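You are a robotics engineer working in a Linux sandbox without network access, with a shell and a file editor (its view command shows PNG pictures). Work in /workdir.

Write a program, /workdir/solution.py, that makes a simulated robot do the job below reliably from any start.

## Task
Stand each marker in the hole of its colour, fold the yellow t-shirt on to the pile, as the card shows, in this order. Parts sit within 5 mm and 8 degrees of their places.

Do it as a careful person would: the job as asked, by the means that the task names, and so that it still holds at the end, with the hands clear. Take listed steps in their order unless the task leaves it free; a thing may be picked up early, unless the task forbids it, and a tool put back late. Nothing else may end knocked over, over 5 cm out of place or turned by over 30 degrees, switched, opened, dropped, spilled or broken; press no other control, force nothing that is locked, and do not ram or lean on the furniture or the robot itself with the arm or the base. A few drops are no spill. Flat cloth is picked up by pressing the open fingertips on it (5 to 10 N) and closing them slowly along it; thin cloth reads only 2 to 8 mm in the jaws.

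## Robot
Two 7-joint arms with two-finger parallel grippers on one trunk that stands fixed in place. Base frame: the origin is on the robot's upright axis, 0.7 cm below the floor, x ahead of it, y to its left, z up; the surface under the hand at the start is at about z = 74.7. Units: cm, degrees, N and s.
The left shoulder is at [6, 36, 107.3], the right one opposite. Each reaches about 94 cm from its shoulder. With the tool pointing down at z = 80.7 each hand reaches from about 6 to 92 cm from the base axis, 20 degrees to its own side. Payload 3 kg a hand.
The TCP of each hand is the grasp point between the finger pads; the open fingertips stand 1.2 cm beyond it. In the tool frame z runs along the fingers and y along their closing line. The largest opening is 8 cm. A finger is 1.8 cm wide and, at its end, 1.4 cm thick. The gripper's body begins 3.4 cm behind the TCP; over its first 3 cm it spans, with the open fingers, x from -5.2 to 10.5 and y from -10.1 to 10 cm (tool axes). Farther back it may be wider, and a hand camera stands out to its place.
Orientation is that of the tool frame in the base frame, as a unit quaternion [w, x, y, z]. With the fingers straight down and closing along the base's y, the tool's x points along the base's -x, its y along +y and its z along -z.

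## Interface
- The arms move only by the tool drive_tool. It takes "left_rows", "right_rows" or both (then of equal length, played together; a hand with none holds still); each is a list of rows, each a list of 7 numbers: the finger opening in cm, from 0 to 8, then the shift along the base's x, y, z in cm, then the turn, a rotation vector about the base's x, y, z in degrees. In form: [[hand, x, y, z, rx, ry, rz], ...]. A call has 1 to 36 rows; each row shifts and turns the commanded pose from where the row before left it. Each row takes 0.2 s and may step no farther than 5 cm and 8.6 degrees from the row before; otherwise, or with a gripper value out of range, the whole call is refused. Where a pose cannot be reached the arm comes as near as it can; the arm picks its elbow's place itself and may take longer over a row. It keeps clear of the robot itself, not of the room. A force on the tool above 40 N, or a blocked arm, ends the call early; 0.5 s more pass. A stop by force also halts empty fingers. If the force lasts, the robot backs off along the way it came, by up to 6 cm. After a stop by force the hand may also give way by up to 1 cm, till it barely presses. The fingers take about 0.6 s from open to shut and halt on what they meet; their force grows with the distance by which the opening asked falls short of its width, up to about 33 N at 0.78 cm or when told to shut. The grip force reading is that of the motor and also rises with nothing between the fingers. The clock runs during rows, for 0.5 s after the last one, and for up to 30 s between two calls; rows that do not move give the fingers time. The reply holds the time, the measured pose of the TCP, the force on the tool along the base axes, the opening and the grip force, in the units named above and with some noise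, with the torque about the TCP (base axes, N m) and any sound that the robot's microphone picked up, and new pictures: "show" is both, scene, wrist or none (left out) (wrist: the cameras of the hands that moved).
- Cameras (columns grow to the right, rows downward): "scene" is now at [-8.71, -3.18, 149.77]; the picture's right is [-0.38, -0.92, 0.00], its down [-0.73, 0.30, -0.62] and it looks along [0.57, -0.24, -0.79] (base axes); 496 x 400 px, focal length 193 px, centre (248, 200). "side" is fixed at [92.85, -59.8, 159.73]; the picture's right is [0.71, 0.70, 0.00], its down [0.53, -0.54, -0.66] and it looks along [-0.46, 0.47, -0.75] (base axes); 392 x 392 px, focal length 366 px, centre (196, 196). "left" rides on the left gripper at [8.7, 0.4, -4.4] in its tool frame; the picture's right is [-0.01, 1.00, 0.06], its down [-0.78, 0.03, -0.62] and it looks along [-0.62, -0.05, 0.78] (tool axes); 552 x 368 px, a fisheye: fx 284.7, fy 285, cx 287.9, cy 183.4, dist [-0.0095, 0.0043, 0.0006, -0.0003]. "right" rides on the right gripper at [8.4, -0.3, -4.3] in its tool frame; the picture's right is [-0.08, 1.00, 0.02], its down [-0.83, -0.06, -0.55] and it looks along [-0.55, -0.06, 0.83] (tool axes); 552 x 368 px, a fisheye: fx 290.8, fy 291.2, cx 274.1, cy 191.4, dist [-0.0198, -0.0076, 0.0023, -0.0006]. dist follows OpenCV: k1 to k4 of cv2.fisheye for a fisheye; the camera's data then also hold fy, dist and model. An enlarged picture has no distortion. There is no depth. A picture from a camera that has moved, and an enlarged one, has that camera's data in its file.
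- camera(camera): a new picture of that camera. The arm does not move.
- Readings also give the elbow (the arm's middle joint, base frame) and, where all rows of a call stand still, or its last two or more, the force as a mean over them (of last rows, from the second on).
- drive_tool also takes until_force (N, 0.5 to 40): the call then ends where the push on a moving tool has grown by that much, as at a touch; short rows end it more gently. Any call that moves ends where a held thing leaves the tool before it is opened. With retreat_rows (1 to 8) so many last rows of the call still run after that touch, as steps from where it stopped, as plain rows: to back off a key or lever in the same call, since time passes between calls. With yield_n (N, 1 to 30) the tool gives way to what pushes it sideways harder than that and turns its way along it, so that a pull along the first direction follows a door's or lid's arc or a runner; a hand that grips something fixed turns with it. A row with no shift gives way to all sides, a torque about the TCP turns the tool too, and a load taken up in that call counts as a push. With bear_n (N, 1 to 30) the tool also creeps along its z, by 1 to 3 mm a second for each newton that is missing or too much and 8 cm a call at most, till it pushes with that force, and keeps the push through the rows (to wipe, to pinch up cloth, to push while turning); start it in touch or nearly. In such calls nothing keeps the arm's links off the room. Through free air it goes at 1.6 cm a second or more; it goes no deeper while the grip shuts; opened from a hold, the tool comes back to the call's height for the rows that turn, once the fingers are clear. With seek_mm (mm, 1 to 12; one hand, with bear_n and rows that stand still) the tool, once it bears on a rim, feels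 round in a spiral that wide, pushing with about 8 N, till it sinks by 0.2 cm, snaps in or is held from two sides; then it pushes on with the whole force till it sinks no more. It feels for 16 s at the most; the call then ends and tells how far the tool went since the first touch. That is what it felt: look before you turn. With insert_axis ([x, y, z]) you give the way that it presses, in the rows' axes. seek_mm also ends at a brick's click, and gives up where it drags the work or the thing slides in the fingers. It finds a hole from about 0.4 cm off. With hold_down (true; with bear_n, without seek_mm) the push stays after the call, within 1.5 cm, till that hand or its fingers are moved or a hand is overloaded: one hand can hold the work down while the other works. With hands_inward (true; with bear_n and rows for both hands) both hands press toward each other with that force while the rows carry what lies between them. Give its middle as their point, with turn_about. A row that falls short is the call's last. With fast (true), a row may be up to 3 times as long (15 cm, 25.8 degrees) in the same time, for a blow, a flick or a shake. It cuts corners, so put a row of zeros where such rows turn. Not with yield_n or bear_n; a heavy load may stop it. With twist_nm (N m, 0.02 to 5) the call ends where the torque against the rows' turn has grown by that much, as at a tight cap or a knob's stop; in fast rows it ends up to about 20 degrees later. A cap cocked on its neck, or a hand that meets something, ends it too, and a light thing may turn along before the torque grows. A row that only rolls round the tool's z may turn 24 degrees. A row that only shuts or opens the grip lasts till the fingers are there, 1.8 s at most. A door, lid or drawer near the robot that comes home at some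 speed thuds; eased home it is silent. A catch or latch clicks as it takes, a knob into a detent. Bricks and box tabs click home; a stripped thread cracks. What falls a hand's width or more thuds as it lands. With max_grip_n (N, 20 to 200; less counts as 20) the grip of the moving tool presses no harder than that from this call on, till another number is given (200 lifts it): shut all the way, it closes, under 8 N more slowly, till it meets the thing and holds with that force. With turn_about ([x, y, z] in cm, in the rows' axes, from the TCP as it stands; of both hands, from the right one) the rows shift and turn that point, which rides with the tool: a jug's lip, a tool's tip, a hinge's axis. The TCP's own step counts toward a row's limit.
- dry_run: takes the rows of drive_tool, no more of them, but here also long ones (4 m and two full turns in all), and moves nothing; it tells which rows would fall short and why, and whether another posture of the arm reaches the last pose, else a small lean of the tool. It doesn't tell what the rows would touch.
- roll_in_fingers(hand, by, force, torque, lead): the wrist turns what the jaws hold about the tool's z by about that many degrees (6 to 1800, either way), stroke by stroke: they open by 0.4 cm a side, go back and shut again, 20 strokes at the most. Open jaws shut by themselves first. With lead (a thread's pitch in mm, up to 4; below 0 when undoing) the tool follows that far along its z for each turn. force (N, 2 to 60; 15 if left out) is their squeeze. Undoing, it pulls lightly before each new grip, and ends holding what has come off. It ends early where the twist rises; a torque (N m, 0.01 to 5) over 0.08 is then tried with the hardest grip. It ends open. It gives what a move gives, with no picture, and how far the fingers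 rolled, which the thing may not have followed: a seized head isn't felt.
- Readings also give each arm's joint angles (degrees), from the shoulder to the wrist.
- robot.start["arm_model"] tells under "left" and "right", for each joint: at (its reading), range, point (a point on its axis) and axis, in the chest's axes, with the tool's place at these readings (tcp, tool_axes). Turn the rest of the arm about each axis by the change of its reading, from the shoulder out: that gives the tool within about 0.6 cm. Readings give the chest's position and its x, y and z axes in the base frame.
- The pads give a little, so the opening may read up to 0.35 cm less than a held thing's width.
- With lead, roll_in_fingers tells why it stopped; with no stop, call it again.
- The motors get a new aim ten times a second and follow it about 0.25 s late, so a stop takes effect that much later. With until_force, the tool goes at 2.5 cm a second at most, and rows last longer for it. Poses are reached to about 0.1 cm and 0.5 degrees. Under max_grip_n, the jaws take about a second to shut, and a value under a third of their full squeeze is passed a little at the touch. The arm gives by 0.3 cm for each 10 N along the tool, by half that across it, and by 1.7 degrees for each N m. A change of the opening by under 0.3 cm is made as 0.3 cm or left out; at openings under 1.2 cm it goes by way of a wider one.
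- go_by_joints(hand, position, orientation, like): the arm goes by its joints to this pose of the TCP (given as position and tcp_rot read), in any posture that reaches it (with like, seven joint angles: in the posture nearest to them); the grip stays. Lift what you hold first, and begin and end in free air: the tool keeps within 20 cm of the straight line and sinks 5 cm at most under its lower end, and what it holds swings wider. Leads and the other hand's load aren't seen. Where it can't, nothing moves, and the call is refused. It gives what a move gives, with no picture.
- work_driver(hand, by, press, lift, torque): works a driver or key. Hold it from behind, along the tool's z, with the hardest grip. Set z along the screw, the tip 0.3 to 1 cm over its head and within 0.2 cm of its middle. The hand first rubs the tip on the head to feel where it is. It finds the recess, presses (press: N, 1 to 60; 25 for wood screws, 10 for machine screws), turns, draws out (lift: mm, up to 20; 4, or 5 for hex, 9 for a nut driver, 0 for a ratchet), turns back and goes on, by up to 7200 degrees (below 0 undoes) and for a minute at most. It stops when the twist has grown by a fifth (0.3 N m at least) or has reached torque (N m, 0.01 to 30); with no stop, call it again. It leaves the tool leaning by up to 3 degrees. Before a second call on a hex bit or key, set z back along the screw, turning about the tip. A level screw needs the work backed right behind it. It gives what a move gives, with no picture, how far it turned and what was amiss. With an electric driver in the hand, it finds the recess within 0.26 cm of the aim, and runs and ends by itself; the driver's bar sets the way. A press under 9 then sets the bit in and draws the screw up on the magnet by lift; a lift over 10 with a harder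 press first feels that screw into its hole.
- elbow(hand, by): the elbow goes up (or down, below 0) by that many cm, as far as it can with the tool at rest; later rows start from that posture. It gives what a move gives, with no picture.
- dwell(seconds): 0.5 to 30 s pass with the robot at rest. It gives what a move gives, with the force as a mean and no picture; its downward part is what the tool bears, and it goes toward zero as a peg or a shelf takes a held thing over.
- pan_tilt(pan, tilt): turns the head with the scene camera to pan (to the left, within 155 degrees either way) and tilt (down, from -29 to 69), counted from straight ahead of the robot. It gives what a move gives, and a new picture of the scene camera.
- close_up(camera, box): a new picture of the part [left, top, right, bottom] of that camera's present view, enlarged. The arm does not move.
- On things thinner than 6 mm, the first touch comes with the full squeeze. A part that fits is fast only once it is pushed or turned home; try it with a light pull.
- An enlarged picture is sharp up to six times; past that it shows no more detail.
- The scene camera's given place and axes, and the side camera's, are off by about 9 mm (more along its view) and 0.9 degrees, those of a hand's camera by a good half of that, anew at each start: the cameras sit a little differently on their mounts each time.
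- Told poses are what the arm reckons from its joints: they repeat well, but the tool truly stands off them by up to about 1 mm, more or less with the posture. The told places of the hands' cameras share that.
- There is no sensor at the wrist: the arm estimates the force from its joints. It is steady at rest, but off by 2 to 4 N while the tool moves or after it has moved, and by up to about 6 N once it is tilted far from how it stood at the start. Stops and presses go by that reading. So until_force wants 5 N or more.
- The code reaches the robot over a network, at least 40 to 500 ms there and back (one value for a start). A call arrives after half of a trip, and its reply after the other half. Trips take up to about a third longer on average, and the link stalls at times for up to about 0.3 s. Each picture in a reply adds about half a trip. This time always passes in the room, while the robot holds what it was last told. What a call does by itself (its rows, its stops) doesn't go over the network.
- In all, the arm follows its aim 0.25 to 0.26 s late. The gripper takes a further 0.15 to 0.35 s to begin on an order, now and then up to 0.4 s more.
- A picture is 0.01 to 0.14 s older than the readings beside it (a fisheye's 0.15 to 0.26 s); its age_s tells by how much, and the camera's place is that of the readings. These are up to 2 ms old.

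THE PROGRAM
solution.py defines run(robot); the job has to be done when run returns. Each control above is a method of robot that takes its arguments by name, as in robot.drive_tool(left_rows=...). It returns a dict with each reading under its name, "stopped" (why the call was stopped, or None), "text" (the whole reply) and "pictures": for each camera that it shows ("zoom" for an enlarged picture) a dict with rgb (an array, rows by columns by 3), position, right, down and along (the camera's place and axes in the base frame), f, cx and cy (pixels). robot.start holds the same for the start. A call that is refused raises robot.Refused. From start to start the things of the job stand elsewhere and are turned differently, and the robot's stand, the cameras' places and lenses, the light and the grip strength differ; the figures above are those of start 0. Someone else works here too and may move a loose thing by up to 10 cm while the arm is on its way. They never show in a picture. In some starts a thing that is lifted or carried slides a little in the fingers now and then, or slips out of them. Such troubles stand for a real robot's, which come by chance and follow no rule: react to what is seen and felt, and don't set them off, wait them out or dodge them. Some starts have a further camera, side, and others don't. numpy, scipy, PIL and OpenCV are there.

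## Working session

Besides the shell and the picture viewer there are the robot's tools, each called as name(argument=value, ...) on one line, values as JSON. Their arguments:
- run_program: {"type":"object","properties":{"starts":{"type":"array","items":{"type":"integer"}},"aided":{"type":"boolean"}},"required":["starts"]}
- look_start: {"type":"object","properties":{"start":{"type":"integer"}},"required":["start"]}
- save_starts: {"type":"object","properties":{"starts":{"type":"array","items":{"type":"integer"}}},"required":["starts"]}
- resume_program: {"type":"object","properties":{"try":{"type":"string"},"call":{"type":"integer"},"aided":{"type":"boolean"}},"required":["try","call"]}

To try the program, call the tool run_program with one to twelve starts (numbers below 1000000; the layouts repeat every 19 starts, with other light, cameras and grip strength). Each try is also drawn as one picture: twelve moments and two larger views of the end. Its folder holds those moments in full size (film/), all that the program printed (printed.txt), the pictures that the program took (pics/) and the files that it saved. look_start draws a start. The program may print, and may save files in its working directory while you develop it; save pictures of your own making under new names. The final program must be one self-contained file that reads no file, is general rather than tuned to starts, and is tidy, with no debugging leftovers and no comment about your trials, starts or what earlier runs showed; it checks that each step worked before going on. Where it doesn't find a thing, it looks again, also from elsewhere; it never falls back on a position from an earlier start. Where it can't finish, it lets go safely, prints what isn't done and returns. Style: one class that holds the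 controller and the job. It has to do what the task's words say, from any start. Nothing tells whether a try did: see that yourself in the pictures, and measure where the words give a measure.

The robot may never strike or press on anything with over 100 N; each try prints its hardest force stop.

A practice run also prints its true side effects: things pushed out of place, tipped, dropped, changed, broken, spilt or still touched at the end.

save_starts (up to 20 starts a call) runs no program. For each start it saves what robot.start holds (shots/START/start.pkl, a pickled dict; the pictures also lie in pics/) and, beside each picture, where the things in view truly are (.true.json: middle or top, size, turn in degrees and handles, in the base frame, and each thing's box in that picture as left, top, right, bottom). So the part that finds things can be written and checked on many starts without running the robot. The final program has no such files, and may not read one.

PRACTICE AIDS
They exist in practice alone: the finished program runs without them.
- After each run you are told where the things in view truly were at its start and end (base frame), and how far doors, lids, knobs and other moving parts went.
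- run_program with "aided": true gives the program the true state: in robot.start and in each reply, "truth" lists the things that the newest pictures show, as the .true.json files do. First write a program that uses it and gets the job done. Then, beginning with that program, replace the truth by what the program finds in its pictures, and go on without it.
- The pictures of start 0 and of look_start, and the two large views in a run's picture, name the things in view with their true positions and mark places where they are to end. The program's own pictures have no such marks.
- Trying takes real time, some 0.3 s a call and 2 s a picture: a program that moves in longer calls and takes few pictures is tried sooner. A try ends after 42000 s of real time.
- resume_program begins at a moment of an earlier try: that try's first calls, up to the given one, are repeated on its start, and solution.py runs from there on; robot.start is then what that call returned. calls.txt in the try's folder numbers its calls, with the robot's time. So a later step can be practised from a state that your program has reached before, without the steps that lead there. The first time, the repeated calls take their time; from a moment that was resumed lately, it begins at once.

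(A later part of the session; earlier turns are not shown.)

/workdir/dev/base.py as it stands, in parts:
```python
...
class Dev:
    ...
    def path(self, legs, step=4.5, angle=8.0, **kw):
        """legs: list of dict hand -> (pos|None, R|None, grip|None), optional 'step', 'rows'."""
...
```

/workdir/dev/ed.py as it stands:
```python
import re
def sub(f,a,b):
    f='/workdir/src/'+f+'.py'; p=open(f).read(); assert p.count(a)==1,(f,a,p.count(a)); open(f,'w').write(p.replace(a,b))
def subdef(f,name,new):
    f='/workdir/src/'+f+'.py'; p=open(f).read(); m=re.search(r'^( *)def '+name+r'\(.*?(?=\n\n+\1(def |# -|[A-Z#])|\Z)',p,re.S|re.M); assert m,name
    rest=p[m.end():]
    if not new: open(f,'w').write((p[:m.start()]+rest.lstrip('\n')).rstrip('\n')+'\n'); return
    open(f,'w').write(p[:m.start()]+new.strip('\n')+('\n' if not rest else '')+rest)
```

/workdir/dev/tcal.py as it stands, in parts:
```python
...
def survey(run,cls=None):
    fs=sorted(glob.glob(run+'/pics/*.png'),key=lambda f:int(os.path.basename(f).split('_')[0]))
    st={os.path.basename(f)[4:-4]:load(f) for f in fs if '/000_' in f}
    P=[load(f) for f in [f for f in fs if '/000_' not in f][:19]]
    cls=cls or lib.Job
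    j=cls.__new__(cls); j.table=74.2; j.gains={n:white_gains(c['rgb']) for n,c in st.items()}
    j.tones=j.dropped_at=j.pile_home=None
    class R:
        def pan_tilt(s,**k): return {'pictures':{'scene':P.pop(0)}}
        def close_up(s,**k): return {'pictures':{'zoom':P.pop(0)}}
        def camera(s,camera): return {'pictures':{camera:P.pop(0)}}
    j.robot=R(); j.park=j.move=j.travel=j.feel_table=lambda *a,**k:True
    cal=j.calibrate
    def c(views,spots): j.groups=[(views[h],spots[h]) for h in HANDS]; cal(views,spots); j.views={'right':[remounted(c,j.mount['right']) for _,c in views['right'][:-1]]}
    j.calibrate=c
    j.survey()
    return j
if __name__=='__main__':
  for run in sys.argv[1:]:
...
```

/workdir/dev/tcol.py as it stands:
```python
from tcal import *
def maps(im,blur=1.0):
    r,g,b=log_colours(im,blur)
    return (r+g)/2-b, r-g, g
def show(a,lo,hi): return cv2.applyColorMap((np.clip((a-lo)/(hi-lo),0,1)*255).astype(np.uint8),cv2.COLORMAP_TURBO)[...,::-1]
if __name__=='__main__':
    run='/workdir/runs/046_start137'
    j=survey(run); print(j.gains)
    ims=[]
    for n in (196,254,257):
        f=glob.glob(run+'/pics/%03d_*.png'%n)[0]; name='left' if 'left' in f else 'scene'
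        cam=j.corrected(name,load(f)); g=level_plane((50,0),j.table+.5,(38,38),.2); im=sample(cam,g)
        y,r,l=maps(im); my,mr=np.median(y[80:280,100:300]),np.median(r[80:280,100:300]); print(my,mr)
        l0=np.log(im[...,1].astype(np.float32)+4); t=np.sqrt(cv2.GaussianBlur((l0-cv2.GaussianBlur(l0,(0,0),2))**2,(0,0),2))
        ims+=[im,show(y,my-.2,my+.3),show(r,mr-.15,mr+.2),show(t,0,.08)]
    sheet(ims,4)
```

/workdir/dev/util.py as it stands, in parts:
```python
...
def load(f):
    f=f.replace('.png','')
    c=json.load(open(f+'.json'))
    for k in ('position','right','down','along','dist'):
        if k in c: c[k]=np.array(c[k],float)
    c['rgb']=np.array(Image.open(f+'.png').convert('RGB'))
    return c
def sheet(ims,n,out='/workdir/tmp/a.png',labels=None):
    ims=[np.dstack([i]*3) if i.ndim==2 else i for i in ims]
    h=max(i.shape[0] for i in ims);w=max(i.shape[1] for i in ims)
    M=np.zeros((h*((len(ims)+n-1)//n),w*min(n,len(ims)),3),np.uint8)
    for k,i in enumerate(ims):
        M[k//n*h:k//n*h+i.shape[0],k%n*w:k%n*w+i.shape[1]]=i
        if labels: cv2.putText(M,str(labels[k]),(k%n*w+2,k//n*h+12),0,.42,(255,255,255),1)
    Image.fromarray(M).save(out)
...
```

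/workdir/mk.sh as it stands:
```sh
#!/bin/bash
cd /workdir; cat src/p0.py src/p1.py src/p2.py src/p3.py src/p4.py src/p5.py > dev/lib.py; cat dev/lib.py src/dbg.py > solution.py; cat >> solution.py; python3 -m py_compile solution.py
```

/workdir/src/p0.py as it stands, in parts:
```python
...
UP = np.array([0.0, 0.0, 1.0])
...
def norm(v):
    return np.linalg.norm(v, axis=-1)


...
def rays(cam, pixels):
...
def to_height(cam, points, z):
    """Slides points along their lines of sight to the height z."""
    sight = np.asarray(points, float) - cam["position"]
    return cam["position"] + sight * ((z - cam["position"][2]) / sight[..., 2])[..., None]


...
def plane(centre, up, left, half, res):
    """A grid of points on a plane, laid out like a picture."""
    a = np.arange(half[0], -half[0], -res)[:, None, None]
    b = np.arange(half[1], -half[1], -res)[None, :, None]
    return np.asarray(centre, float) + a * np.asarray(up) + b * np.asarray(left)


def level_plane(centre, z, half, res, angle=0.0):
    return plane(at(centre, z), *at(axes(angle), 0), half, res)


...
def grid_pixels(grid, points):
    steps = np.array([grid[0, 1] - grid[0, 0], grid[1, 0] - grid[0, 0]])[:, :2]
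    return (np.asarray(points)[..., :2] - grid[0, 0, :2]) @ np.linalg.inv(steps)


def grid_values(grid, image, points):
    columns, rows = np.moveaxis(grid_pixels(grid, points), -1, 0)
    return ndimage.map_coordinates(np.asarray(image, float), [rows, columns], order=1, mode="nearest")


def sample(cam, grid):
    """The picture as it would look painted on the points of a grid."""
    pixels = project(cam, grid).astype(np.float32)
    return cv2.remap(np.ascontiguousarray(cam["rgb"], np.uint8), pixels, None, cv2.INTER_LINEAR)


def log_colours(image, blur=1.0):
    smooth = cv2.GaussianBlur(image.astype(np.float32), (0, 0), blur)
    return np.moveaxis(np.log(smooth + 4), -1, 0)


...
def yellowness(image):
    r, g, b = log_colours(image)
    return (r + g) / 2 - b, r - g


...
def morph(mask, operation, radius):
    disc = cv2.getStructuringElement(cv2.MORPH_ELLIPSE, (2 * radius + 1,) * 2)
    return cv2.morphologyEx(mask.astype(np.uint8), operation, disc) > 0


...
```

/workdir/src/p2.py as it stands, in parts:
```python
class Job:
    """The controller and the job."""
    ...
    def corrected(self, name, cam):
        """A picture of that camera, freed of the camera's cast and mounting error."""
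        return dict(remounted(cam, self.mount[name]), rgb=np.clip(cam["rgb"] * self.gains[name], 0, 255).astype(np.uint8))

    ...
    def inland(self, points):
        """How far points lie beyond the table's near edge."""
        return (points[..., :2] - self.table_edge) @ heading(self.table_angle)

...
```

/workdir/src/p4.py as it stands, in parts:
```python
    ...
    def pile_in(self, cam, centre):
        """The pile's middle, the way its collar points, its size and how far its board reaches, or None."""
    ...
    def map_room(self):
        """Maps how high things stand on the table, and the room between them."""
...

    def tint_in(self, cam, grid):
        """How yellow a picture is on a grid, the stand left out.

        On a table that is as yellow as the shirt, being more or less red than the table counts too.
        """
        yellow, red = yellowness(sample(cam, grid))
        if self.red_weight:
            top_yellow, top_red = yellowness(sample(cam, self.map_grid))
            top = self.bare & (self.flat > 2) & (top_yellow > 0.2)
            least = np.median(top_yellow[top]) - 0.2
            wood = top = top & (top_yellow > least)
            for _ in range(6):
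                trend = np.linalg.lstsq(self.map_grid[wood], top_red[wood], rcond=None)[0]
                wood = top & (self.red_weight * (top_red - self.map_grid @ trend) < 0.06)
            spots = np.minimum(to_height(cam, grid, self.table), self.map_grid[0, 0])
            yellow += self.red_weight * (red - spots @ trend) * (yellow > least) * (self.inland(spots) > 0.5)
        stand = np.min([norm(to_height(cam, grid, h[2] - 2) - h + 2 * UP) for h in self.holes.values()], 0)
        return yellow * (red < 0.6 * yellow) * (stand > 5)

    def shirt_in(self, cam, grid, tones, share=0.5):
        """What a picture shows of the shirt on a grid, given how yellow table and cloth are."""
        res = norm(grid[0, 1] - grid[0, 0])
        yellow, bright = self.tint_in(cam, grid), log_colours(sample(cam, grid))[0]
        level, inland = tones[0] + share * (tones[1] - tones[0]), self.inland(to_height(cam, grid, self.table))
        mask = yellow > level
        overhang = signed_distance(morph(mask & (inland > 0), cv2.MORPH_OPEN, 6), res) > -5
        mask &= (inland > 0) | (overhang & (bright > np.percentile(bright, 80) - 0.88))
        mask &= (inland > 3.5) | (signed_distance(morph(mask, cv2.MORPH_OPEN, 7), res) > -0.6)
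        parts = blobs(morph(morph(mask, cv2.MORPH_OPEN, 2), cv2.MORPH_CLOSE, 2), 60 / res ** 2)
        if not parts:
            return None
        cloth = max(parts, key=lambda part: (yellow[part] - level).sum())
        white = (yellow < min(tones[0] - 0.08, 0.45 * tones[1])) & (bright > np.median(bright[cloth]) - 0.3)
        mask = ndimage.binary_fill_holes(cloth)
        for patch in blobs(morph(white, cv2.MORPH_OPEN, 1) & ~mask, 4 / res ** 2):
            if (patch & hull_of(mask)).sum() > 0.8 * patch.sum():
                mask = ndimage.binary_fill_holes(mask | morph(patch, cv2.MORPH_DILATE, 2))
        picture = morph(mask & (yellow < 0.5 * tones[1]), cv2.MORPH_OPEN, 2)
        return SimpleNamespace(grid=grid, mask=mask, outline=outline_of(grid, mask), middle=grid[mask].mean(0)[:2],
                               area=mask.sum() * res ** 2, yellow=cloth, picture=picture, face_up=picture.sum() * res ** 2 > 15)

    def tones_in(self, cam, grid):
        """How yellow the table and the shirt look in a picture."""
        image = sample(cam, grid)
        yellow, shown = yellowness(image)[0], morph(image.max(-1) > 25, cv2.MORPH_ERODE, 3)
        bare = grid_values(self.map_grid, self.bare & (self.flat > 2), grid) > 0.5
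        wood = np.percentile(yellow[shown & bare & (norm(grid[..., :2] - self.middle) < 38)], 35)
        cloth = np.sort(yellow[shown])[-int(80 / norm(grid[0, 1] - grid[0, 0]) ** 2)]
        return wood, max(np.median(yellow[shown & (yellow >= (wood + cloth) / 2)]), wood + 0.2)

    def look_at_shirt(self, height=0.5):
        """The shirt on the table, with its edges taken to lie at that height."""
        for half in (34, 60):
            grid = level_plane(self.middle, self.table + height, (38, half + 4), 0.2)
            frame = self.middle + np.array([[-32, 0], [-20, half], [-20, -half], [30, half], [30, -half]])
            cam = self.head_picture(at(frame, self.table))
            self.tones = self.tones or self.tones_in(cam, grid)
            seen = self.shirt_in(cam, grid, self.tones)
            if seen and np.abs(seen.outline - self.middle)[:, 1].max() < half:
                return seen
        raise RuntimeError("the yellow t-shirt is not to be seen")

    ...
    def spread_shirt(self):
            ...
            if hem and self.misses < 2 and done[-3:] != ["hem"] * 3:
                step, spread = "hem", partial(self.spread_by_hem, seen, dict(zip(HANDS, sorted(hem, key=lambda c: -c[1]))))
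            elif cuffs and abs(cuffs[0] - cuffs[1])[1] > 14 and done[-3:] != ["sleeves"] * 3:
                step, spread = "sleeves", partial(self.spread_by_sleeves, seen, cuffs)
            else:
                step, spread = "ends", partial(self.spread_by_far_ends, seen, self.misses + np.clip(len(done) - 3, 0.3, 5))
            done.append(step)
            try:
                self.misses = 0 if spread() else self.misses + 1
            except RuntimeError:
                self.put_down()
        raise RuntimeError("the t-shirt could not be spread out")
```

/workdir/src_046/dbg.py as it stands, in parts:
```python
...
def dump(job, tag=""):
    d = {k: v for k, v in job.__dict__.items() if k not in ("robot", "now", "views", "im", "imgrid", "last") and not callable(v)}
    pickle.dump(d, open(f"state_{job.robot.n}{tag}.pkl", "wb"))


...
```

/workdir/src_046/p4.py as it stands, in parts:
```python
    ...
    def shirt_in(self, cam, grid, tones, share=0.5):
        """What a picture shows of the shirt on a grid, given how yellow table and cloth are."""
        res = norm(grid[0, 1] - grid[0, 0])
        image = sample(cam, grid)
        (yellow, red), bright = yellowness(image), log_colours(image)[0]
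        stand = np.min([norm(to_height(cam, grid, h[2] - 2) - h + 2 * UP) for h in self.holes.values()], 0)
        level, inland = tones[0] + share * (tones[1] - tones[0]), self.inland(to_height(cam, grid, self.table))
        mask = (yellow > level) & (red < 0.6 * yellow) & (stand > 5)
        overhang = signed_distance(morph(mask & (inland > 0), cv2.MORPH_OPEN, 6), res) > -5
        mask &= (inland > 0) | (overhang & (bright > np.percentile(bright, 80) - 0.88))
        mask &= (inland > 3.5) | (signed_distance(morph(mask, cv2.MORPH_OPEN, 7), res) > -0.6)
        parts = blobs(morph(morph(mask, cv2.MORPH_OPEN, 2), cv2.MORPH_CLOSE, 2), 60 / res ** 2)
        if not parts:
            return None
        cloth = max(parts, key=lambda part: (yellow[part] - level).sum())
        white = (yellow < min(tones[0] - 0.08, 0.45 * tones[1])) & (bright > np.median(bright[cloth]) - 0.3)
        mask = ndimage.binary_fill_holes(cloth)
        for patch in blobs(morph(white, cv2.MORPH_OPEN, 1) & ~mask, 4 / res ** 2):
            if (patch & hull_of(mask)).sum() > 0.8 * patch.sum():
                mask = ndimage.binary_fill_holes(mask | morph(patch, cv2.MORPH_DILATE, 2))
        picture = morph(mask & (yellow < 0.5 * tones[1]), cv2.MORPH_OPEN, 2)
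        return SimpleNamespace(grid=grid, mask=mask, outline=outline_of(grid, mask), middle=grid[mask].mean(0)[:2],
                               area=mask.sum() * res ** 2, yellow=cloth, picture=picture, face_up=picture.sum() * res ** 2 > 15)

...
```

```bash
cd /workdir/dev && cat > /tmp/e.py <<'EOF'
from ed import *
subdef('p4','tint_in','''
    def tint_in(self, cam, grid):
        """How yellow and how red a picture is on a grid.

        On a table that is as yellow as the shirt, being more or less red than the table counts as yellow too.
        """
        yellow, red = yellowness(sample(cam, grid))
        if self.red_weight:
            top_yellow, top_red = yellowness(sample(cam, self.map_grid))
            top = self.bare & (self.flat > 2) & (top_yellow > 0.2)
            least = np.median(top_yellow[top]) - 0.2
            wood = top = top & (top_yellow > least)
            for _ in range(6):
                trend = np.linalg.lstsq(self.map_grid[wood], top_red[wood], rcond=None)[0]
                wood = top & (self.red_weight * (top_red - self.map_grid @ trend) < 0.06)
            spots = np.minimum(to_height(cam, grid, self.table), self.map_grid[0, 0])
            yellow += self.red_weight * (red - spots @ trend) * (yellow > least) * (self.inland(spots) > 0.5)
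        return yellow, red
''')
sub('p4','''        yellow, bright = self.tint_in(cam, grid), log_colours(sample(cam, grid))[0]
''','''        (yellow, red), bright = self.tint_in(cam, grid), log_colours(sample(cam, grid))[0]
        stand = np.min([norm(to_height(cam, grid, h[2] - 2) - h + 2 * UP) for h in self.holes.values()], 0)
''')
sub('p4','''        mask = yellow > level
''','''        mask = (yellow > level) & (red < 0.6 * yellow) & (stand > 5)
''')
sub('p4','''        image = sample(cam, grid)
        yellow, shown = yellowness(image)[0], morph(image.max(-1) > 25, cv2.MORPH_ERODE, 3)
''','''        yellow, shown = self.tint_in(cam, grid)[0], morph(sample(cam, grid).max(-1) > 25, cv2.MORPH_ERODE, 3)
''')
sub('p2','self.misses = 0\n        self.chance','self.misses = self.red_weight = 0\n        self.chance')
EOF
PYTHONPATH=. python3 /tmp/e.py; cd ..; ./mk.sh < dev/full.py; diff src/p4.py src_046/p4.py; ls runs/046_start137/pics | grep png | tr '\n' ' '; cat src/dbg.py; cat dev/full.py
```

```text
107,124d106
<     def tint_in(self, cam, grid):
<         """How yellow and how red a picture is on a grid.
< 
<         On a table that is as yellow as the shirt, being more or less red than the table counts as yellow too.
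<         """
<         yellow, red = yellowness(sample(cam, grid))
<         if self.red_weight:
<             top_yellow, top_red = yellowness(sample(cam, self.map_grid))
<             top = self.bare & (self.flat > 2) & (top_yellow > 0.2)
<             least = np.median(top_yellow[top]) - 0.2
<             wood = top = top & (top_yellow > least)
<             for _ in range(6):
<                 trend = np.linalg.lstsq(self.map_grid[wood], top_red[wood], rcond=None)[0]
<                 wood = top & (self.red_weight * (top_red - self.map_grid @ trend) < 0.06)
<             spots = np.minimum(to_height(cam, grid, self.table), self.map_grid[0, 0])
<             yellow += self.red_weight * (red - spots @ trend) * (yellow > least) * (self.inland(spots) > 0.5)
<         return yellow, red
< 
128c110,111
<         (yellow, red), bright = self.tint_in(cam, grid), log_colours(sample(cam, grid))[0]
---
>         image = sample(cam, grid)
>         (yellow, red), bright = yellowness(image), log_colours(image)[0]
150c133,134
<         yellow, shown = self.tint_in(cam, grid)[0], morph(sample(cam, grid).max(-1) > 25, cv2.MORPH_ERODE, 3)
---
>         image = sample(cam, grid)
>         yellow, shown = yellowness(image)[0], morph(image.max(-1) > 25, cv2.MORPH_ERODE, 3)
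000_left.png 000_right.png 000_scene.png 000_side.png 004_scene.png 005_zoom.png 006_zoom.png 008_left.png 009_right.png 012_left.png 013_right.png 015_left.png 016_right.png 019_left.png 020_right.png 022_left.png 023_right.png 027_zoom.png 034_zoom.png 035_zoom.png 036_zoom.png 039_right.png 053_zoom.png 054_zoom.png 056_right.png 071_zoom.png 072_zoom.png 075_right.png 085_zoom.png 087_zoom.png 097_zoom.png 098_zoom.png 100_right.png 110_zoom.png 112_zoom.png 122_zoom.png 123_zoom.png 126_right.png 135_zoom.png 137_zoom.png 147_zoom.png 149_left.png 151_left.png 153_zoom.png 154_zoom.png 159_zoom.png 165_zoom.png 170_zoom.png 172_zoom.png 178_zoom.png 183_zoom.png 185_zoom.png 196_zoom.png 201_zoom.png 205_zoom.png 210_zoom.png 215_zoom.png 220_zoom.png 225_zoom.png 229_zoom.png 231_zoom.png 244_zoom.png 248_zoom.png 254_zoom.png 255_zoom.png 257_left.png 259_left.png 261_zoom.png 262_zoom.png 265_zoom.png 272_zoom.png 273_zoom.png 276_zoom.png 277_zoom.png 280_zoom.png 281_zoom.png 283_left.png 285_left.png 287_zoom.png 288_zoom.png 290_zoom.png 298_zoom.png 299_zoom.png 301_zoom.png 302_zoom.png 306_zoom.png 307_zoom.png 309_left.png 311_left.png 313_zoom.png 314_zoom.png 316_zoom.png 324_zoom.png 325_zoom.png 327_zoom.png 328_zoom.png 331_zoom.png 332_zoom.png 334_left.png 336_left.png 339_zoom.png 340_zoom.png 342_zoom.png 349_zoom.png 350_zoom.png 353_zoom.png 354_zoom.png 357_zoom.png 358_zoom.png 360_left.png 362_left.png 364_zoom.png 365_zoom.png 367_zoom.png 375_zoom.png 376_zoom.png 378_zoom.png 379_zoom.png 382_zoom.png 383_zoom.png 384_zoom.png 

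import time, pickle, json, sys
np.set_printoptions(precision=2, suppress=True, linewidth=200)
import os
START = int(os.getcwd().split("start")[-1]) if "start" in os.getcwd() else 0
V = SimpleNamespace(cap=1e9, off=None)
class Cap(BaseException): pass
LOG = open("log.txt", "w")
def log(*a):
    print(*a, file=LOG, flush=True)


class Spy:
    def __init__(self, robot):
        self._r = robot; self.start = robot.start; self.Refused = robot.Refused
        self.n = 0; self.t0 = time.time(); self.truth = robot.start.get("truth", []); self.t = 0

    def __getattr__(self, name):
        f = getattr(self._r, name)
        def call(**kw):
            r = f(**kw); self.n += 1
            if r.get("pictures") and "truth" in r:
                self.truth = r["truth"]
            who = []; fr = sys._getframe(1)
            while fr and len(who) < 3:
                if fr.f_code.co_name not in ("move", "<listcomp>", "<dictcomp>"): who.append(fr.f_code.co_name)
                fr = fr.f_back
            self.t = r.get("t", self.t)
            hs = [h for h in HANDS if h + "_rows" in kw or kw.get("hand") == h]
            log(f"#{self.n} t={self.t} real={time.time()-self.t0:.0f} {name} {'<'.join(who)}",
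                *[f"{h[0]}{r[h+'_position']} F{r[h+'_force']} gap{r[h+'_finger_gap']} q{np.round(r[h+'_joint angles']).astype(int).tolist()}" for h in hs],
                ("STOP " + r["stopped"][:150]) if r.get("stopped") else "")
            tx = r.get("text", "")
            if "short" in tx or "near" in tx or "limit" in tx: log("   TEXT", " | ".join(l for l in tx.split("\n") if not l.startswith(("left_", "right_", "chest", "head", "t:")))[:500])
            return r
        return call

    def thing(self, name="yellow t-shirt"):
        return next((t for t in self.truth if t["name"] == name), None)


def save(name, im):
    cv2.imwrite(name + ".png", im[..., ::-1] if im.ndim == 3 else im.astype(np.uint8) * (255 if im.dtype == bool else 1))


def dump(job, tag=""):
    d = {k: v for k, v in job.__dict__.items() if k not in ("robot", "now", "views", "im", "imgrid", "last") and not callable(v)}
    pickle.dump(d, open(f"state_{job.robot.n}{tag}.pkl", "wb"))


def restore(robot, blob):
    import zlib, base64
    spy = Spy(robot)
    if "left_position" not in spy.start:
        spy.start = {**spy.start, **spy.dwell(seconds=0.5)}
    j = Dbg(spy)
    j.__dict__.update(pickle.loads(zlib.decompress(base64.b85decode(blob))))
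    for h in HANDS: j.aim[h] = j.measured(h)
    return j


_fit = fit_lay
def fit_lay(outline, folded):
    r = _fit(outline, folded); log("fit", folded, r[0], round(r[1], 3)); return r


_box = box_around
def box_around(*a):
    r = _box(*a); log("box", r.middle, np.array([r.angle, r.length, r.width])); return r


class Dbg(Job):
    def look_at_shirt(self, height=0.5):
        s = Job.look_at_shirt(self, height); t = self.robot.thing(); tag = sys._getframe(1).f_code.co_name
        if tag == "spread_shirt" and time.time() - self.robot.t0 > V.cap + 500 * (s.area > 1150): raise Cap()
        log("seen", tag, round(s.area), s.face_up, t)
        im = sample(self.last, s.grid)
        for i, c in enumerate(t.get('own_corners', []) + [t['neck']] if t and 'neck' in t else []):
            cv2.circle(im, tuple(grid_pixels(s.grid, np.array(c)).round().astype(int).tolist()), 2, [(255,0,0),(255,0,0),(0,0,255),(0,0,255),(0,255,0)][i], -1)
        for p in grid_pixels(s.grid, s.outline[::5]).round().astype(int): im[p[1], p[0]] = 255
        self.im, self.imgrid, self.imname = im, s.grid, f'v{self.robot.n:03d}_{tag}'
        save(self.imname, im); dump(self)
        return s

    def shirt_from_above(self, centre, height, *a):
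        s = Job.shirt_from_above(self, centre, height, *a); tag = sys._getframe(1).f_code.co_name; log("above", tag, round(s.area), s.face_up, self.robot.thing())
        im = sample(self.last, s.grid)
        for p in grid_pixels(s.grid, s.outline[::5]).round().astype(int): im[p[1], p[0]] = 255
        c = self.pile.middle + np.array([[1, 1], [1, -1], [-1, -1], [-1, 1]]) * [self.pile.length / 2, self.pile.width / 2] @ axes(self.pile.angle)
        cv2.polylines(im, [grid_pixels(s.grid, c).round().astype(np.int32)], True, (255, 0, 0), 1)
        if tag == "square_up": log("edges", np.array([[e.most, e.main, e.where] for e in edges_beyond(s.outline, self.pile)]).round(1).tolist())
        self.im, self.imgrid, self.imname = im, s.grid, f'v{self.robot.n:03d}_{tag}'
        save(self.imname, im); dump(self)
        return s

    def square_up(self, slack):
        r = Job.square_up(self, slack); log("FLAWS", r); return r

    def slide_pile(self, *a, **k):
        r = Job.slide_pile(self, *a, **k); log("SLID", r, a, self.pile.middle, self.pile.angle, self.robot.thing("shirt board")); return r

    def slide_board(self, *a):
        log("DRAW", a, self.pile.middle, self.pile.angle, self.robot.thing("shirt board")); return Job.slide_board(self, *a)

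    def head_picture(self, points):
        self.last = Job.head_picture(self, points); return self.last

    def look_at_hanging(self, hands):
        r = Job.look_at_hanging(self, hands); t = self.robot.thing(); log("hanging", r.face_up, r.by_hem, round(r.length, 1), round(self.span(), 1), t and np.array([self.aim[hands[0]][2] - c[2] for c in t["own_corners"]]))
        save(f'v{self.robot.n:03d}_hang', sample(self.last, plane(r.grid[140, 100], UP, (0, 1, 0), (28, 28), 0.2))); return r

    def put_down(self):
        log("PUT_DOWN", sys.exc_info()[1]); Job.put_down(self)

    def pinch(self, grasps):
        r = Job.pinch(self, grasps); log("pinch", r, grasps, [self.gap(h) for h in grasps])
        for g in grasps.values():
            a, b = grid_pixels(self.imgrid, g[:2] + np.outer([-.5, .5], g[6] * heading(g[3] + 90))).round().astype(int).tolist()
            cv2.line(self.im, a, b, (0, 255, 255) if r else (255, 0, 255), 2)
        save(self.imname, self.im)
        return r

    def snap(self, hands=HANDS):
        save(f"s{self.robot.n:03d}", np.vstack([cv2.resize(self.hand_picture(h)["rgb"], (380, 253), interpolation=cv2.INTER_AREA) for h in hands]))

    def hand_picture(self, hand):
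        self.last = Job.hand_picture(self, hand); return self.last

    def look_at_pile(self):
        Job.look_at_pile(self); log("pile", self.pile, "middle", self.middle)

    def top(self, tag="top"):
        cam = self.from_above(self.pile_spot); g = level_plane(self.pile_spot, self.table + 6, (19, 19), .1, self.pile.angle)
        im = sample(cam, g); log(tag, self.robot.thing())
        c = self.pile_spot + np.array([[1, 1], [1, -1], [-1, -1], [-1, 1]]) * [self.pile.length / 2, self.pile.width / 2] @ axes(self.pile.angle)
        cv2.polylines(im, [grid_pixels(g, c).round().astype(np.int32)], True, (255, 0, 0), 1)
        save(f'v{self.robot.n:03d}_{tag}', im); self.park()


def guarded(j, f):
    import traceback
    try: f()
    except (Exception, Cap) as e:
        log(traceback.format_exc()); print("EXC", repr(e))


def _stroke(self, *a):
    r = Job.stroke(self, *a); log("   stroke", a, round(float(r.cost), 1), r.poses[0]); return r
Dbg.stroke = _stroke
def run(robot):
    V.cap = 5200
    j = Dbg(Spy(robot)); guarded(j, j.run)
```

```bash
cd /workdir/dev && sed -i 's/j.tones=j.dropped_at=j.pile_home=None/j.tones=j.dropped_at=j.pile_home=None; j.red_weight=0/' tcal.py && cat > tcol2.py <<'EOF'
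from tcol import *
def first(run):
    f='/workdir/tmp/first_'+os.path.basename(run)+'.pkl'
    fs=sorted((f for f in glob.glob(run+'/pics/*.png') if '/000_' not in f),key=lambda f:int(os.path.basename(f).split('_')[0]))
    k=next(i for i,x in enumerate(fs) if i>15 and 'left' in x)
    z=next(x for x in fs[k:] if 'zoom' in x)
    if os.path.exists(f):
        j=lib.Job.__new__(lib.Job); j.__dict__.update(pickle.load(open(f,'rb')))
    else:
        j=survey(run)
        j.pile=j.pile_in(j.corrected('left',load(fs[k])),j.pile_spot); j.pile_spot=j.pile.middle; j.map_room()
        pickle.dump({k:v for k,v in j.__dict__.items() if k not in('robot','groups','views') and not callable(v)},open(f,'wb'))
    return j,j.corrected('scene',load(z))
if __name__=='__main__':
  for run in sys.argv[1:]:
    try:
        j,cam=first(run)
    except Exception as e: print(run,'ERR',repr(e)); continue
    g=level_plane(j.middle,j.table+.5,(38,38),.2); out=[]
    for j.red_weight in (0,4,-4):
        t=j.tones_in(cam,g); s=j.shirt_in(cam,g,t); out.append('%.2f %.2f (%4d)'%(t[0],t[1]-t[0],s.area if s else 0))
    print(os.path.basename(run),' | '.join(out),flush=True)
EOF
(python3 tcol2.py ../runs/046_start13[1-9] ../runs/046_start14? > ../tmp/c1.txt &  python3 tcol2.py ../runs/042_start* > ../tmp/c2.txt; wait); cat ../tmp/c1.txt ../tmp/c2.txt; ls ../runs | cut -c1-3 | uniq -c | tr '\n' ' '
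```

```text
046_start131 0.25 0.57 ( 320) | 0.24 0.67 ( 298) | 1.32 1.83 (1336)
046_start132 0.28 0.51 ( 322) | 0.27 0.83 ( 320) | 1.32 1.44 (1576)
046_start133 0.32 0.61 ( 305) | 0.37 0.73 ( 290) | 0.43 0.69 ( 934)
046_start134 0.48 0.38 ( 270) | 0.85 1.19 ( 789) | 0.82 0.94 (1267)
046_start135 0.34 0.41 ( 346) | 0.46 0.79 ( 341) | 0.65 0.62 ( 880)
046_start136 0.36 0.39 ( 358) | 0.84 0.93 ( 722) | 0.40 0.58 ( 362)
046_start137 0.80 0.20 ( 184) | 0.79 0.51 ( 314) | 1.29 0.97 (1693)
046_start138 0.41 0.47 ( 293) | 0.50 0.92 ( 298) | 0.79 1.03 (1228)
046_start139 0.48 0.52 ( 368) | 0.47 0.90 ( 375) | 1.51 1.48 (1540)
../runs/046_start140 ERR StopIteration()
046_start141 0.54 0.36 ( 280) | 0.55 0.92 ( 294) | 1.04 1.11 (1531)
046_start142 0.32 0.43 ( 332) | 0.32 0.91 ( 336) | 1.19 1.32 (1626)
042_start119 0.30 0.63 ( 298) | 0.31 1.01 ( 301) | 0.62 0.96 (1443)
042_start120 0.21 0.39 ( 373) | 0.19 0.64 ( 364) | 1.13 1.75 (1397)
042_start121 0.52 0.39 ( 351) | 0.52 0.61 ( 343) | 1.32 1.50 (1815)
042_start122 0.43 0.28 ( 283) | 0.44 0.63 ( 279) | 0.92 1.08 (1748)
042_start123 0.39 0.46 ( 328) | 0.39 0.51 ( 325) | 0.93 1.04 (1517)
042_start124 0.46 0.28 ( 332) | 0.64 0.99 ( 984) | 0.94 1.04 (1663)
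042_start125 0.41 0.45 ( 312) | 0.40 0.64 ( 315) | 1.14 1.20 (1460)
042_start126 0.55 0.32 ( 328) | 0.62 0.56 ( 303) | 0.77 0.39 (1416)
042_start127 0.36 0.53 ( 343) | 0.36 0.91 ( 346) | 0.69 0.84 (1590)
042_start128 0.42 0.35 ( 305) | 0.41 0.58 ( 314) | 1.12 1.41 (1301)
042_start129 0.26 0.65 ( 349) | 0.27 0.85 ( 351) | 0.30 0.34 ( 349)
042_start130 0.30 0.48 ( 317) | 0.46 0.78 ( 731) | 0.86 1.02 (1672)
      1 002       1 003       1 004      12 005       8 006       2 007       4 008       8 009       1 010       1 011       1 012       1 013       1 014       1 015       1 016       1 017       1 018       1 019       1 020      12 021       8 022       6 023      10 024      12 025      10 026       1 027       1 028      12 029      12 030      12 031      12 033      12 034       9 039       6 040      12 041      12 042       4 043       6 044       5 045      12 046 
```

```bash
cd /workdir/dev && cat > /tmp/e.py <<'EOF'
from ed import *
subdef('p4','tint_in','''
    def tint_in(self, cam, grid):
        """How yellow and how red a picture is on a grid; being redder than the table counts as yellow by red_weight."""
        yellow, red = yellowness(sample(cam, grid))
        if self.red_weight:
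            top_yellow, top_red = yellowness(sample(cam, self.map_grid))
            top = self.bare & (self.flat > 2) & (top_yellow > 0.2) & (norm(self.map_grid[..., :2] - self.middle) < 38)
            least, off = np.median(top_yellow[top]) - 0.2, top_red - np.median(top_red[top])
            for limit in (0.04, 0.03, 0.02, 0.02):
                wood = top & (top_yellow > least) & (np.abs(off) < limit)
                trend = np.linalg.lstsq(self.map_grid[wood], top_red[wood], rcond=None)[0]
                off = top_red - self.map_grid @ trend
            spots = np.minimum(to_height(cam, grid, self.table), self.map_grid[0, 0])
            yellow += self.red_weight * (red - spots @ trend) * (yellow > least) * (self.inland(spots) > 0.5)
        return yellow, red

    def learn_tones(self, cam, grid):
        """Learns what tells the shirt from the table: its yellow if that is enough, else also its being more or less red."""
        free = (grid_values(self.map_grid, self.flat, grid) > 2) & (norm(grid[..., :2] - self.middle) < 30)
        contrasts = {}
        for self.red_weight in (0, 4, -4):
            contrasts[self.red_weight] = min(np.ptp(np.percentile(self.tint_in(cam, grid)[0][free], [45, 95])), 0.22)
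        self.red_weight = max(contrasts, key=contrasts.get)
        self.tones = self.tones_in(cam, grid)
''')
sub('p4','''            self.tones = self.tones or self.tones_in(cam, grid)
''','''            if not self.tones:
                self.learn_tones(cam, grid)
''')
EOF
PYTHONPATH=. python3 /tmp/e.py; cd ..; ./mk.sh < dev/full.py; cd dev; python3 - <<'EOF'
import re
p=open('tcol2.py').read()
p=p.replace("out.append('%.2f %.2f (%4d)'%(t[0],t[1]-t[0],s.area if s else 0))","free=(grid_values(j.map_grid,j.flat,g)>2)&(norm(g[...,:2]-j.middle)<30); out.append('%.2f %.2f (%4d) c%.2f'%(t[0],t[1]-t[0],s.area if s else 0,np.ptp(np.percentile(j.tint_in(cam,g)[0][free],[45,95]))))")
p=p.replace("    print(os.path.basename(run),","    j.learn_tones(cam,g); print(os.path.basename(run),j.red_weight,")
open('tcol2.py','w').write(p)
EOF
(python3 tcol2.py ../runs/046_start13[1-9] ../runs/046_start14[12] ../runs/041_* ../runs/033_* > ../tmp/c1.txt &  python3 tcol2.py ../runs/042_start* ../runs/040_* ../runs/031_* > ../tmp/c2.txt; wait); cat ../tmp/c1.txt ../tmp/c2.txt
```

```text
046_start131 0 0.25 0.57 ( 320) c0.60 | 0.24 0.66 ( 300) c0.62 | 0.24 0.46 ( 327) c0.56
046_start132 0 0.28 0.51 ( 322) c0.55 | 0.28 0.83 ( 319) c0.80 | 0.28 0.25 ( 322) c0.30
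046_start133 0 0.32 0.61 ( 305) c0.65 | 0.30 0.64 ( 298) c0.57 | 0.31 0.69 ( 294) c0.73
046_start134 0 0.48 0.38 ( 270) c0.38 | 0.47 0.50 (   0) c0.22 | 0.47 0.55 ( 291) c0.57
046_start135 0 0.34 0.41 ( 346) c0.43 | 0.33 0.82 ( 348) c0.82 | 0.34 0.20 (   0) c0.08
046_start136 0 0.36 0.39 ( 358) c0.42 | 0.35 0.34 ( 166) c0.23 | 0.35 0.62 ( 363) c0.63
046_start137 4 0.80 0.20 ( 184) c0.12 | 0.79 0.47 ( 311) c0.47 | 0.79 0.20 (   0) c0.05
046_start138 0 0.41 0.47 ( 293) c0.48 | 0.39 0.92 ( 303) c0.88 | 0.38 0.20 (  95) c0.11
046_start139 0 0.48 0.52 ( 368) c0.53 | 0.48 0.90 ( 375) c0.93 | 0.48 0.20 ( 249) c0.17
046_start141 0 0.54 0.36 ( 280) c0.36 | 0.54 0.92 ( 294) c0.89 | 0.54 0.20 (   0) c0.04
046_start142 0 0.32 0.43 ( 332) c0.46 | 0.32 0.91 ( 336) c0.91 | 0.32 0.20 (   0) c0.07
041_start100 0 0.60 0.36 ( 299) c0.37 | 0.58 0.69 ( 314) c0.67 | 0.61 0.20 ( 261) c0.08
041_start101 0 0.38 0.33 ( 361) c0.34 | 0.36 0.37 ( 184) c0.26 | 0.37 0.48 ( 368) c0.49
041_start102 0 0.23 0.53 ( 355) c0.54 | 0.21 0.79 ( 358) c0.80 | 0.22 0.28 ( 338) c0.28
041_start104 0 0.53 0.39 ( 327) c0.41 | 0.52 0.62 ( 240) c0.41 | 0.53 0.45 ( 315) c0.46
041_start105 0 0.47 0.26 ( 336) c0.27 | 0.45 0.68 ( 340) c0.64 | 0.46 0.20 (   0) c0.07
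041_start107 0 0.41 0.37 ( 331) c0.39 | 0.40 0.47 ( 329) c0.47 | 0.41 0.31 ( 327) c0.31
041_start108 0 0.35 0.49 ( 343) c0.51 | 0.34 0.29 ( 423) c0.26 | 0.34 0.73 ( 347) c0.75
041_start110 0 0.37 0.38 ( 354) c0.44 | 0.37 0.78 ( 355) c0.79 | 0.37 0.20 (   0) c0.10
041_start111 0 0.47 0.54 ( 331) c0.57 | 0.46 0.86 ( 329) c0.84 | 0.47 0.29 ( 327) c0.31
041_start112 0 0.59 0.33 ( 300) c0.34 | 0.58 0.73 ( 295) c0.66 | 0.59 0.20 (   0) c0.07
041_start113 0 0.41 0.44 ( 318) c0.47 | 0.39 0.47 ( 257) c0.40 | 0.40 0.55 ( 322) c0.55
041_start115 0 0.46 0.56 ( 272) c0.57 | 0.45 0.71 ( 272) c0.68 | 0.46 0.44 ( 284) c0.46
033_start100 0 0.60 0.36 ( 298) c0.37 | 0.58 0.69 ( 322) c0.66 | 0.61 0.20 ( 292) c0.09
../runs/033_start101 ERR StopIteration()
033_start105 0 0.47 0.26 ( 336) c0.27 | 0.45 0.68 ( 340) c0.65 | 0.46 0.20 (   0) c0.07
033_start107 0 0.41 0.38 ( 330) c0.39 | 0.40 0.48 ( 328) c0.47 | 0.40 0.30 ( 327) c0.31
033_start108 0 0.35 0.49 ( 342) c0.50 | 0.34 0.28 ( 426) c0.26 | 0.34 0.74 ( 347) c0.76
033_start110 0 0.37 0.38 ( 354) c0.44 | 0.37 0.78 ( 354) c0.79 | 0.37 0.20 (   0) c0.10
033_start111 0 0.47 0.53 ( 331) c0.57 | 0.46 0.86 ( 327) c0.83 | 0.46 0.29 ( 328) c0.31
033_start112 0 0.59 0.33 ( 300) c0.34 | 0.58 0.73 ( 296) c0.66 | 0.59 0.20 (   0) c0.07
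033_start113 0 0.41 0.44 ( 319) c0.47 | 0.39 0.47 ( 257) c0.40 | 0.40 0.55 ( 322) c0.55
033_start114 0 0.45 0.46 ( 311) c0.48 | 0.43 0.57 (   0) c0.16 | 0.44 0.97 ( 307) c0.98
033_start116 0 0.34 0.54 ( 346) c0.57 | 0.32 0.48 ( 329) c0.47 | 0.32 0.66 ( 349) c0.66
033_start45 0 0.29 0.49 ( 353) c0.51 | 0.28 0.52 ( 350) c0.51 | 0.28 0.50 ( 347) c0.51
042_start119 0 0.30 0.63 ( 298) c0.66 | 0.29 1.01 ( 302) c1.03 | 0.29 0.26 ( 281) c0.28
042_start120 0 0.21 0.39 ( 373) c0.44 | 0.19 0.64 ( 364) c0.65 | 0.21 0.24 ( 365) c0.29
042_start121 0 0.52 0.39 ( 351) c0.40 | 0.52 0.60 ( 344) c0.55 | 0.52 0.26 ( 342) c0.26
042_start122 0 0.43 0.28 ( 283) c0.30 | 0.43 0.63 ( 281) c0.53 | 0.43 0.20 (   0) c0.06
042_start123 0 0.39 0.46 ( 328) c0.48 | 0.38 0.51 ( 325) c0.47 | 0.39 0.47 ( 317) c0.49
042_start124 0 0.46 0.28 ( 332) c0.30 | 0.45 0.62 ( 336) c0.61 | 0.46 0.20 (   0) c0.05
042_start125 0 0.41 0.45 ( 312) c0.46 | 0.40 0.64 ( 315) c0.64 | 0.41 0.26 ( 303) c0.27
042_start126 0 0.55 0.32 ( 328) c0.35 | 0.55 0.48 ( 323) c0.44 | 0.55 0.26 ( 319) c0.26
042_start127 0 0.36 0.53 ( 343) c0.55 | 0.35 0.91 ( 346) c0.92 | 0.36 0.20 ( 309) c0.18
042_start128 0 0.42 0.35 ( 305) c0.35 | 0.41 0.58 ( 314) c0.57 | 0.41 0.20 ( 223) c0.14
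042_start129 0 0.26 0.65 ( 349) c0.69 | 0.25 0.86 ( 352) c0.87 | 0.25 0.39 ( 349) c0.51
042_start130 0 0.30 0.48 ( 317) c0.51 | 0.29 0.67 ( 317) c0.65 | 0.30 0.35 ( 311) c0.35
../runs/040_start100 ERR StopIteration()
../runs/040_start101 ERR StopIteration()
../runs/040_start105 ERR StopIteration()
../runs/040_start108 ERR StopIteration()
../runs/040_start62 ERR StopIteration()
../runs/040_start63 ERR StopIteration()
031_start82 0 0.30 0.75 ( 364) c0.78 | 0.29 0.76 ( 363) c0.79 | 0.29 0.50 ( 376) c0.77
031_start84 0 0.47 0.35 ( 278) c0.36 | 0.45 0.54 ( 279) c0.50 | 0.46 0.21 ( 243) c0.19
031_start85 0 0.49 0.45 ( 327) c0.47 | 0.49 0.48 ( 288) c0.43 | 0.49 0.54 ( 321) c0.55
031_start87 0 0.26 0.53 ( 319) c0.55 | 0.25 0.52 ( 304) c0.49 | 0.25 0.42 ( 326) c0.62
031_start88 0 0.39 0.37 ( 325) c0.39 | 0.37 0.63 ( 160) c0.39 | 0.38 0.40 ( 342) c0.41
031_start90 0 0.46 0.59 ( 296) c0.61 | 0.38 0.55 (1521) c0.47 | 0.39 0.83 ( 305) c0.79
031_start91 0 0.38 0.47 ( 349) c0.50 | 0.37 0.36 ( 222) c0.31 | 0.37 0.72 ( 352) c0.73
031_start92 0 0.32 0.35 ( 319) c0.37 | 0.31 0.55 ( 318) c0.50 | 0.31 0.24 ( 307) c0.24
031_start93 0 0.30 0.49 ( 319) c0.52 | 0.28 0.59 ( 293) c0.53 | 0.28 0.50 ( 321) c0.53
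031_start96 0 0.45 0.40 ( 282) c0.48 | 0.45 1.04 ( 264) c0.88 | 0.45 0.36 (   0) c0.11
031_start98 0 0.44 0.87 ( 356) c0.97 | 0.44 1.13 ( 355) c1.18 | 0.43 0.76 ( 331) c0.78
031_start99 0 0.38 0.44 ( 310) c0.44 | 0.37 0.59 ( 313) c0.61 | 0.37 0.29 ( 218) c0.28
```

```bash
cd /workdir/dev && cat > tcol3.py <<'EOF'
from tcol2 import *
run='/workdir/runs/046_start137'
j,cam=first(run); g=level_plane(j.middle,j.table+.5,(38,38),.2); j.learn_tones(cam,g); print(j.tones,j.red_weight,j.middle)
ims=[];L=[]
def draw(cam,g,s):
    im=sample(cam,g)
    if s:
        for p in grid_pixels(g,s.outline).round().astype(int) if abs(g[1,0,2]-g[0,0,2])<1e-6 else np.argwhere(s.mask&~morph(s.mask,cv2.MORPH_ERODE,1))[:,::-1]: im[p[1],p[0]]=(0,0,255)
        im[s.picture]=(255,0,255)
    return im
for n in (154,165,178,196,205,215,244,254):
    cam=j.corrected('scene',load(run+'/pics/%03d_zoom.png'%n)); s=j.shirt_in(cam,g,j.tones); ims.append(draw(cam,g,s)); L.append(n)
for n in (159,183,201):
    cam=j.corrected('scene',load(run+'/pics/%03d_zoom.png'%n))
    c=rays(cam,np.array(cam['rgb'].shape[1::-1])/2); t=(j.middle[0]-cam['position'][0])/c[0]; ctr=cam['position']+t*c
    gg=plane(np.array([j.middle[0],ctr[1],j.table+55-29]),UP,(0,1,0),(28,20),.2); s=j.shirt_in(cam,gg,j.tones); ims.append(draw(cam,gg,s)); L.append(n)
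cam=j.corrected('left',load(run+'/pics/257_left.png')); gg=level_plane(j.pile.middle-[0,15],j.table+1,(28,36),.2); t=j.tones_in(cam,gg); print(t); ims.append(draw(cam,gg,j.shirt_in(cam,gg,t,.58))); L.append(257)
sheet(ims,4,labels=L)
EOF
python3 tcol3.py
```

```text
(np.float32(0.7913941), np.float32(1.2621439)) 4 [51.8   -3.907]
(np.float32(0.7455622), np.float32(1.1364055))
```

View /workdir/tmp/a.png

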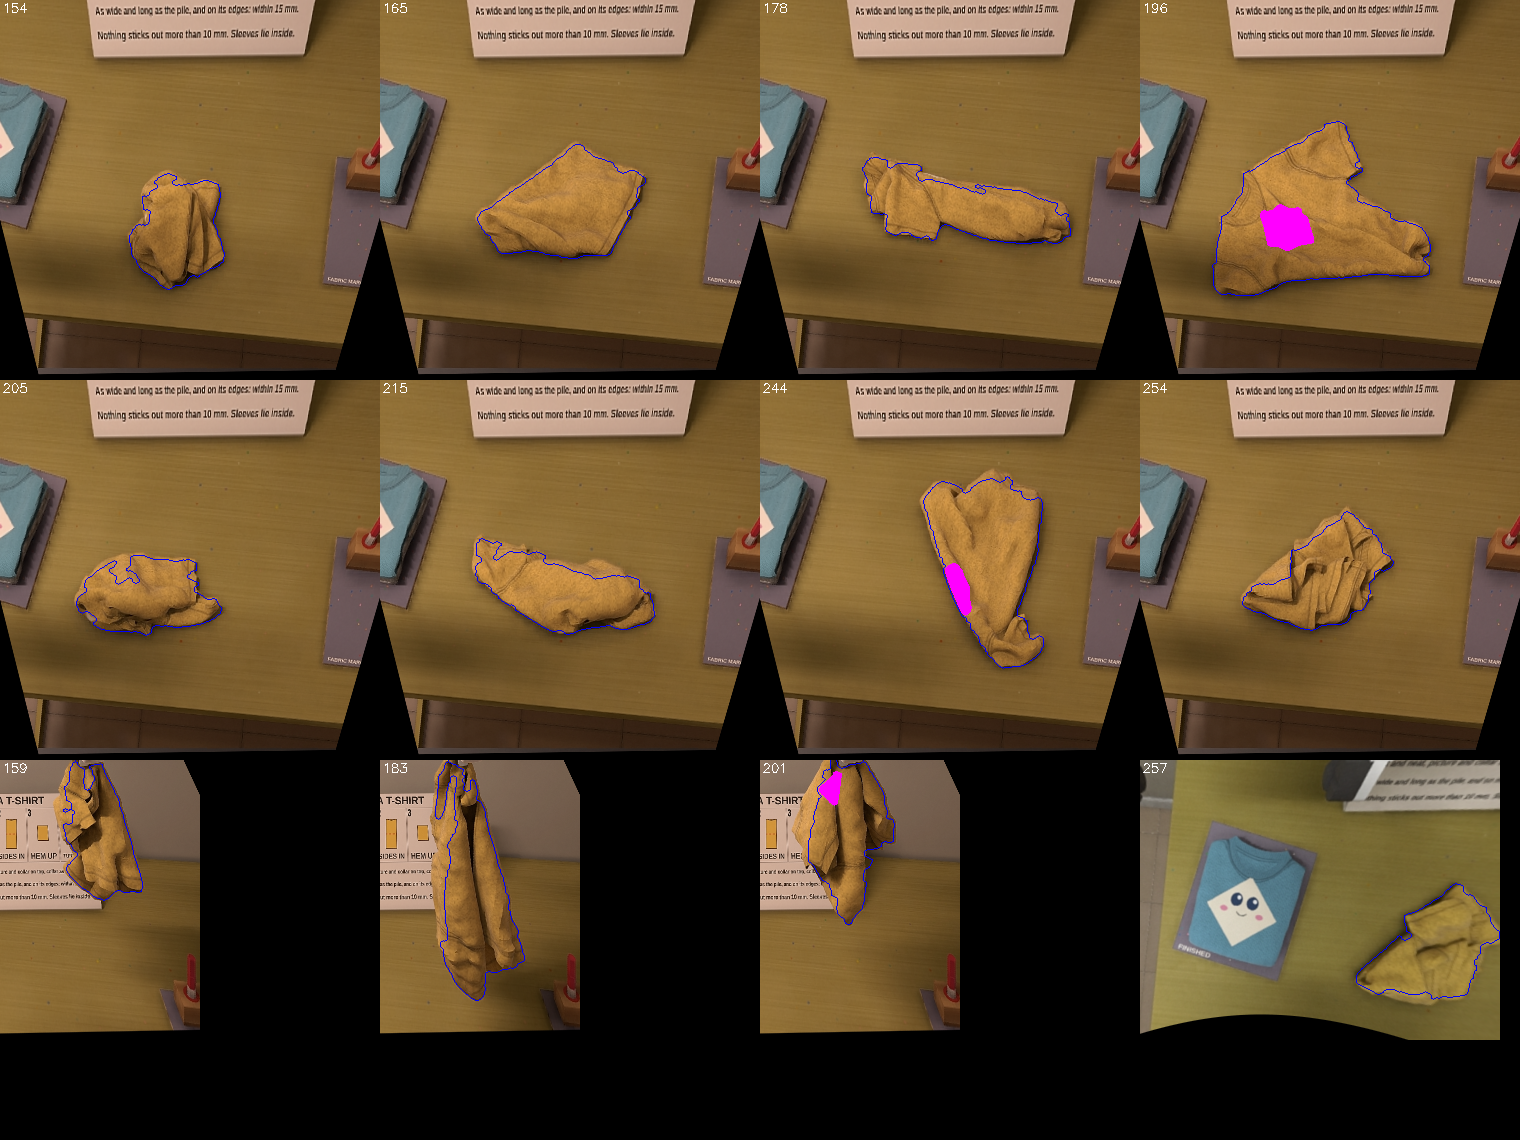

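```bash
cd /workdir/dev && sed -i 's/j.learn_tones(cam,g); print/j.red_weight=float(sys.argv[1]); j.tones=j.tones_in(cam,g); print/' tcol3.py && python3 tcol3.py 10 && cp ../tmp/a.png ../tmp/b.png && cat > tcol4.py <<'EOF'
from tcol2 import *
run='/workdir/runs/046_start137'
j,cam=first(run); g=level_plane(j.middle,j.table+.5,(24,28),.12)
ims=[]
for n in (205,215,244):
    cam=j.corrected('scene',load(run+'/pics/%03d_zoom.png'%n)); im=sample(cam,g); y,r,l=maps(im,1.6); my,mr=np.median(y),np.median(r)
    ims+=[im,show(y,my-.2,my+.3),show(r,mr-.1,mr+.15)]
sheet(ims,3)
EOF
python3 tcol4.py
```

```text
(np.float32(0.7743554), np.float32(1.7877724)) 10.0 [51.8   -3.907]
(np.float32(0.7500216), np.float32(1.5461137))
```

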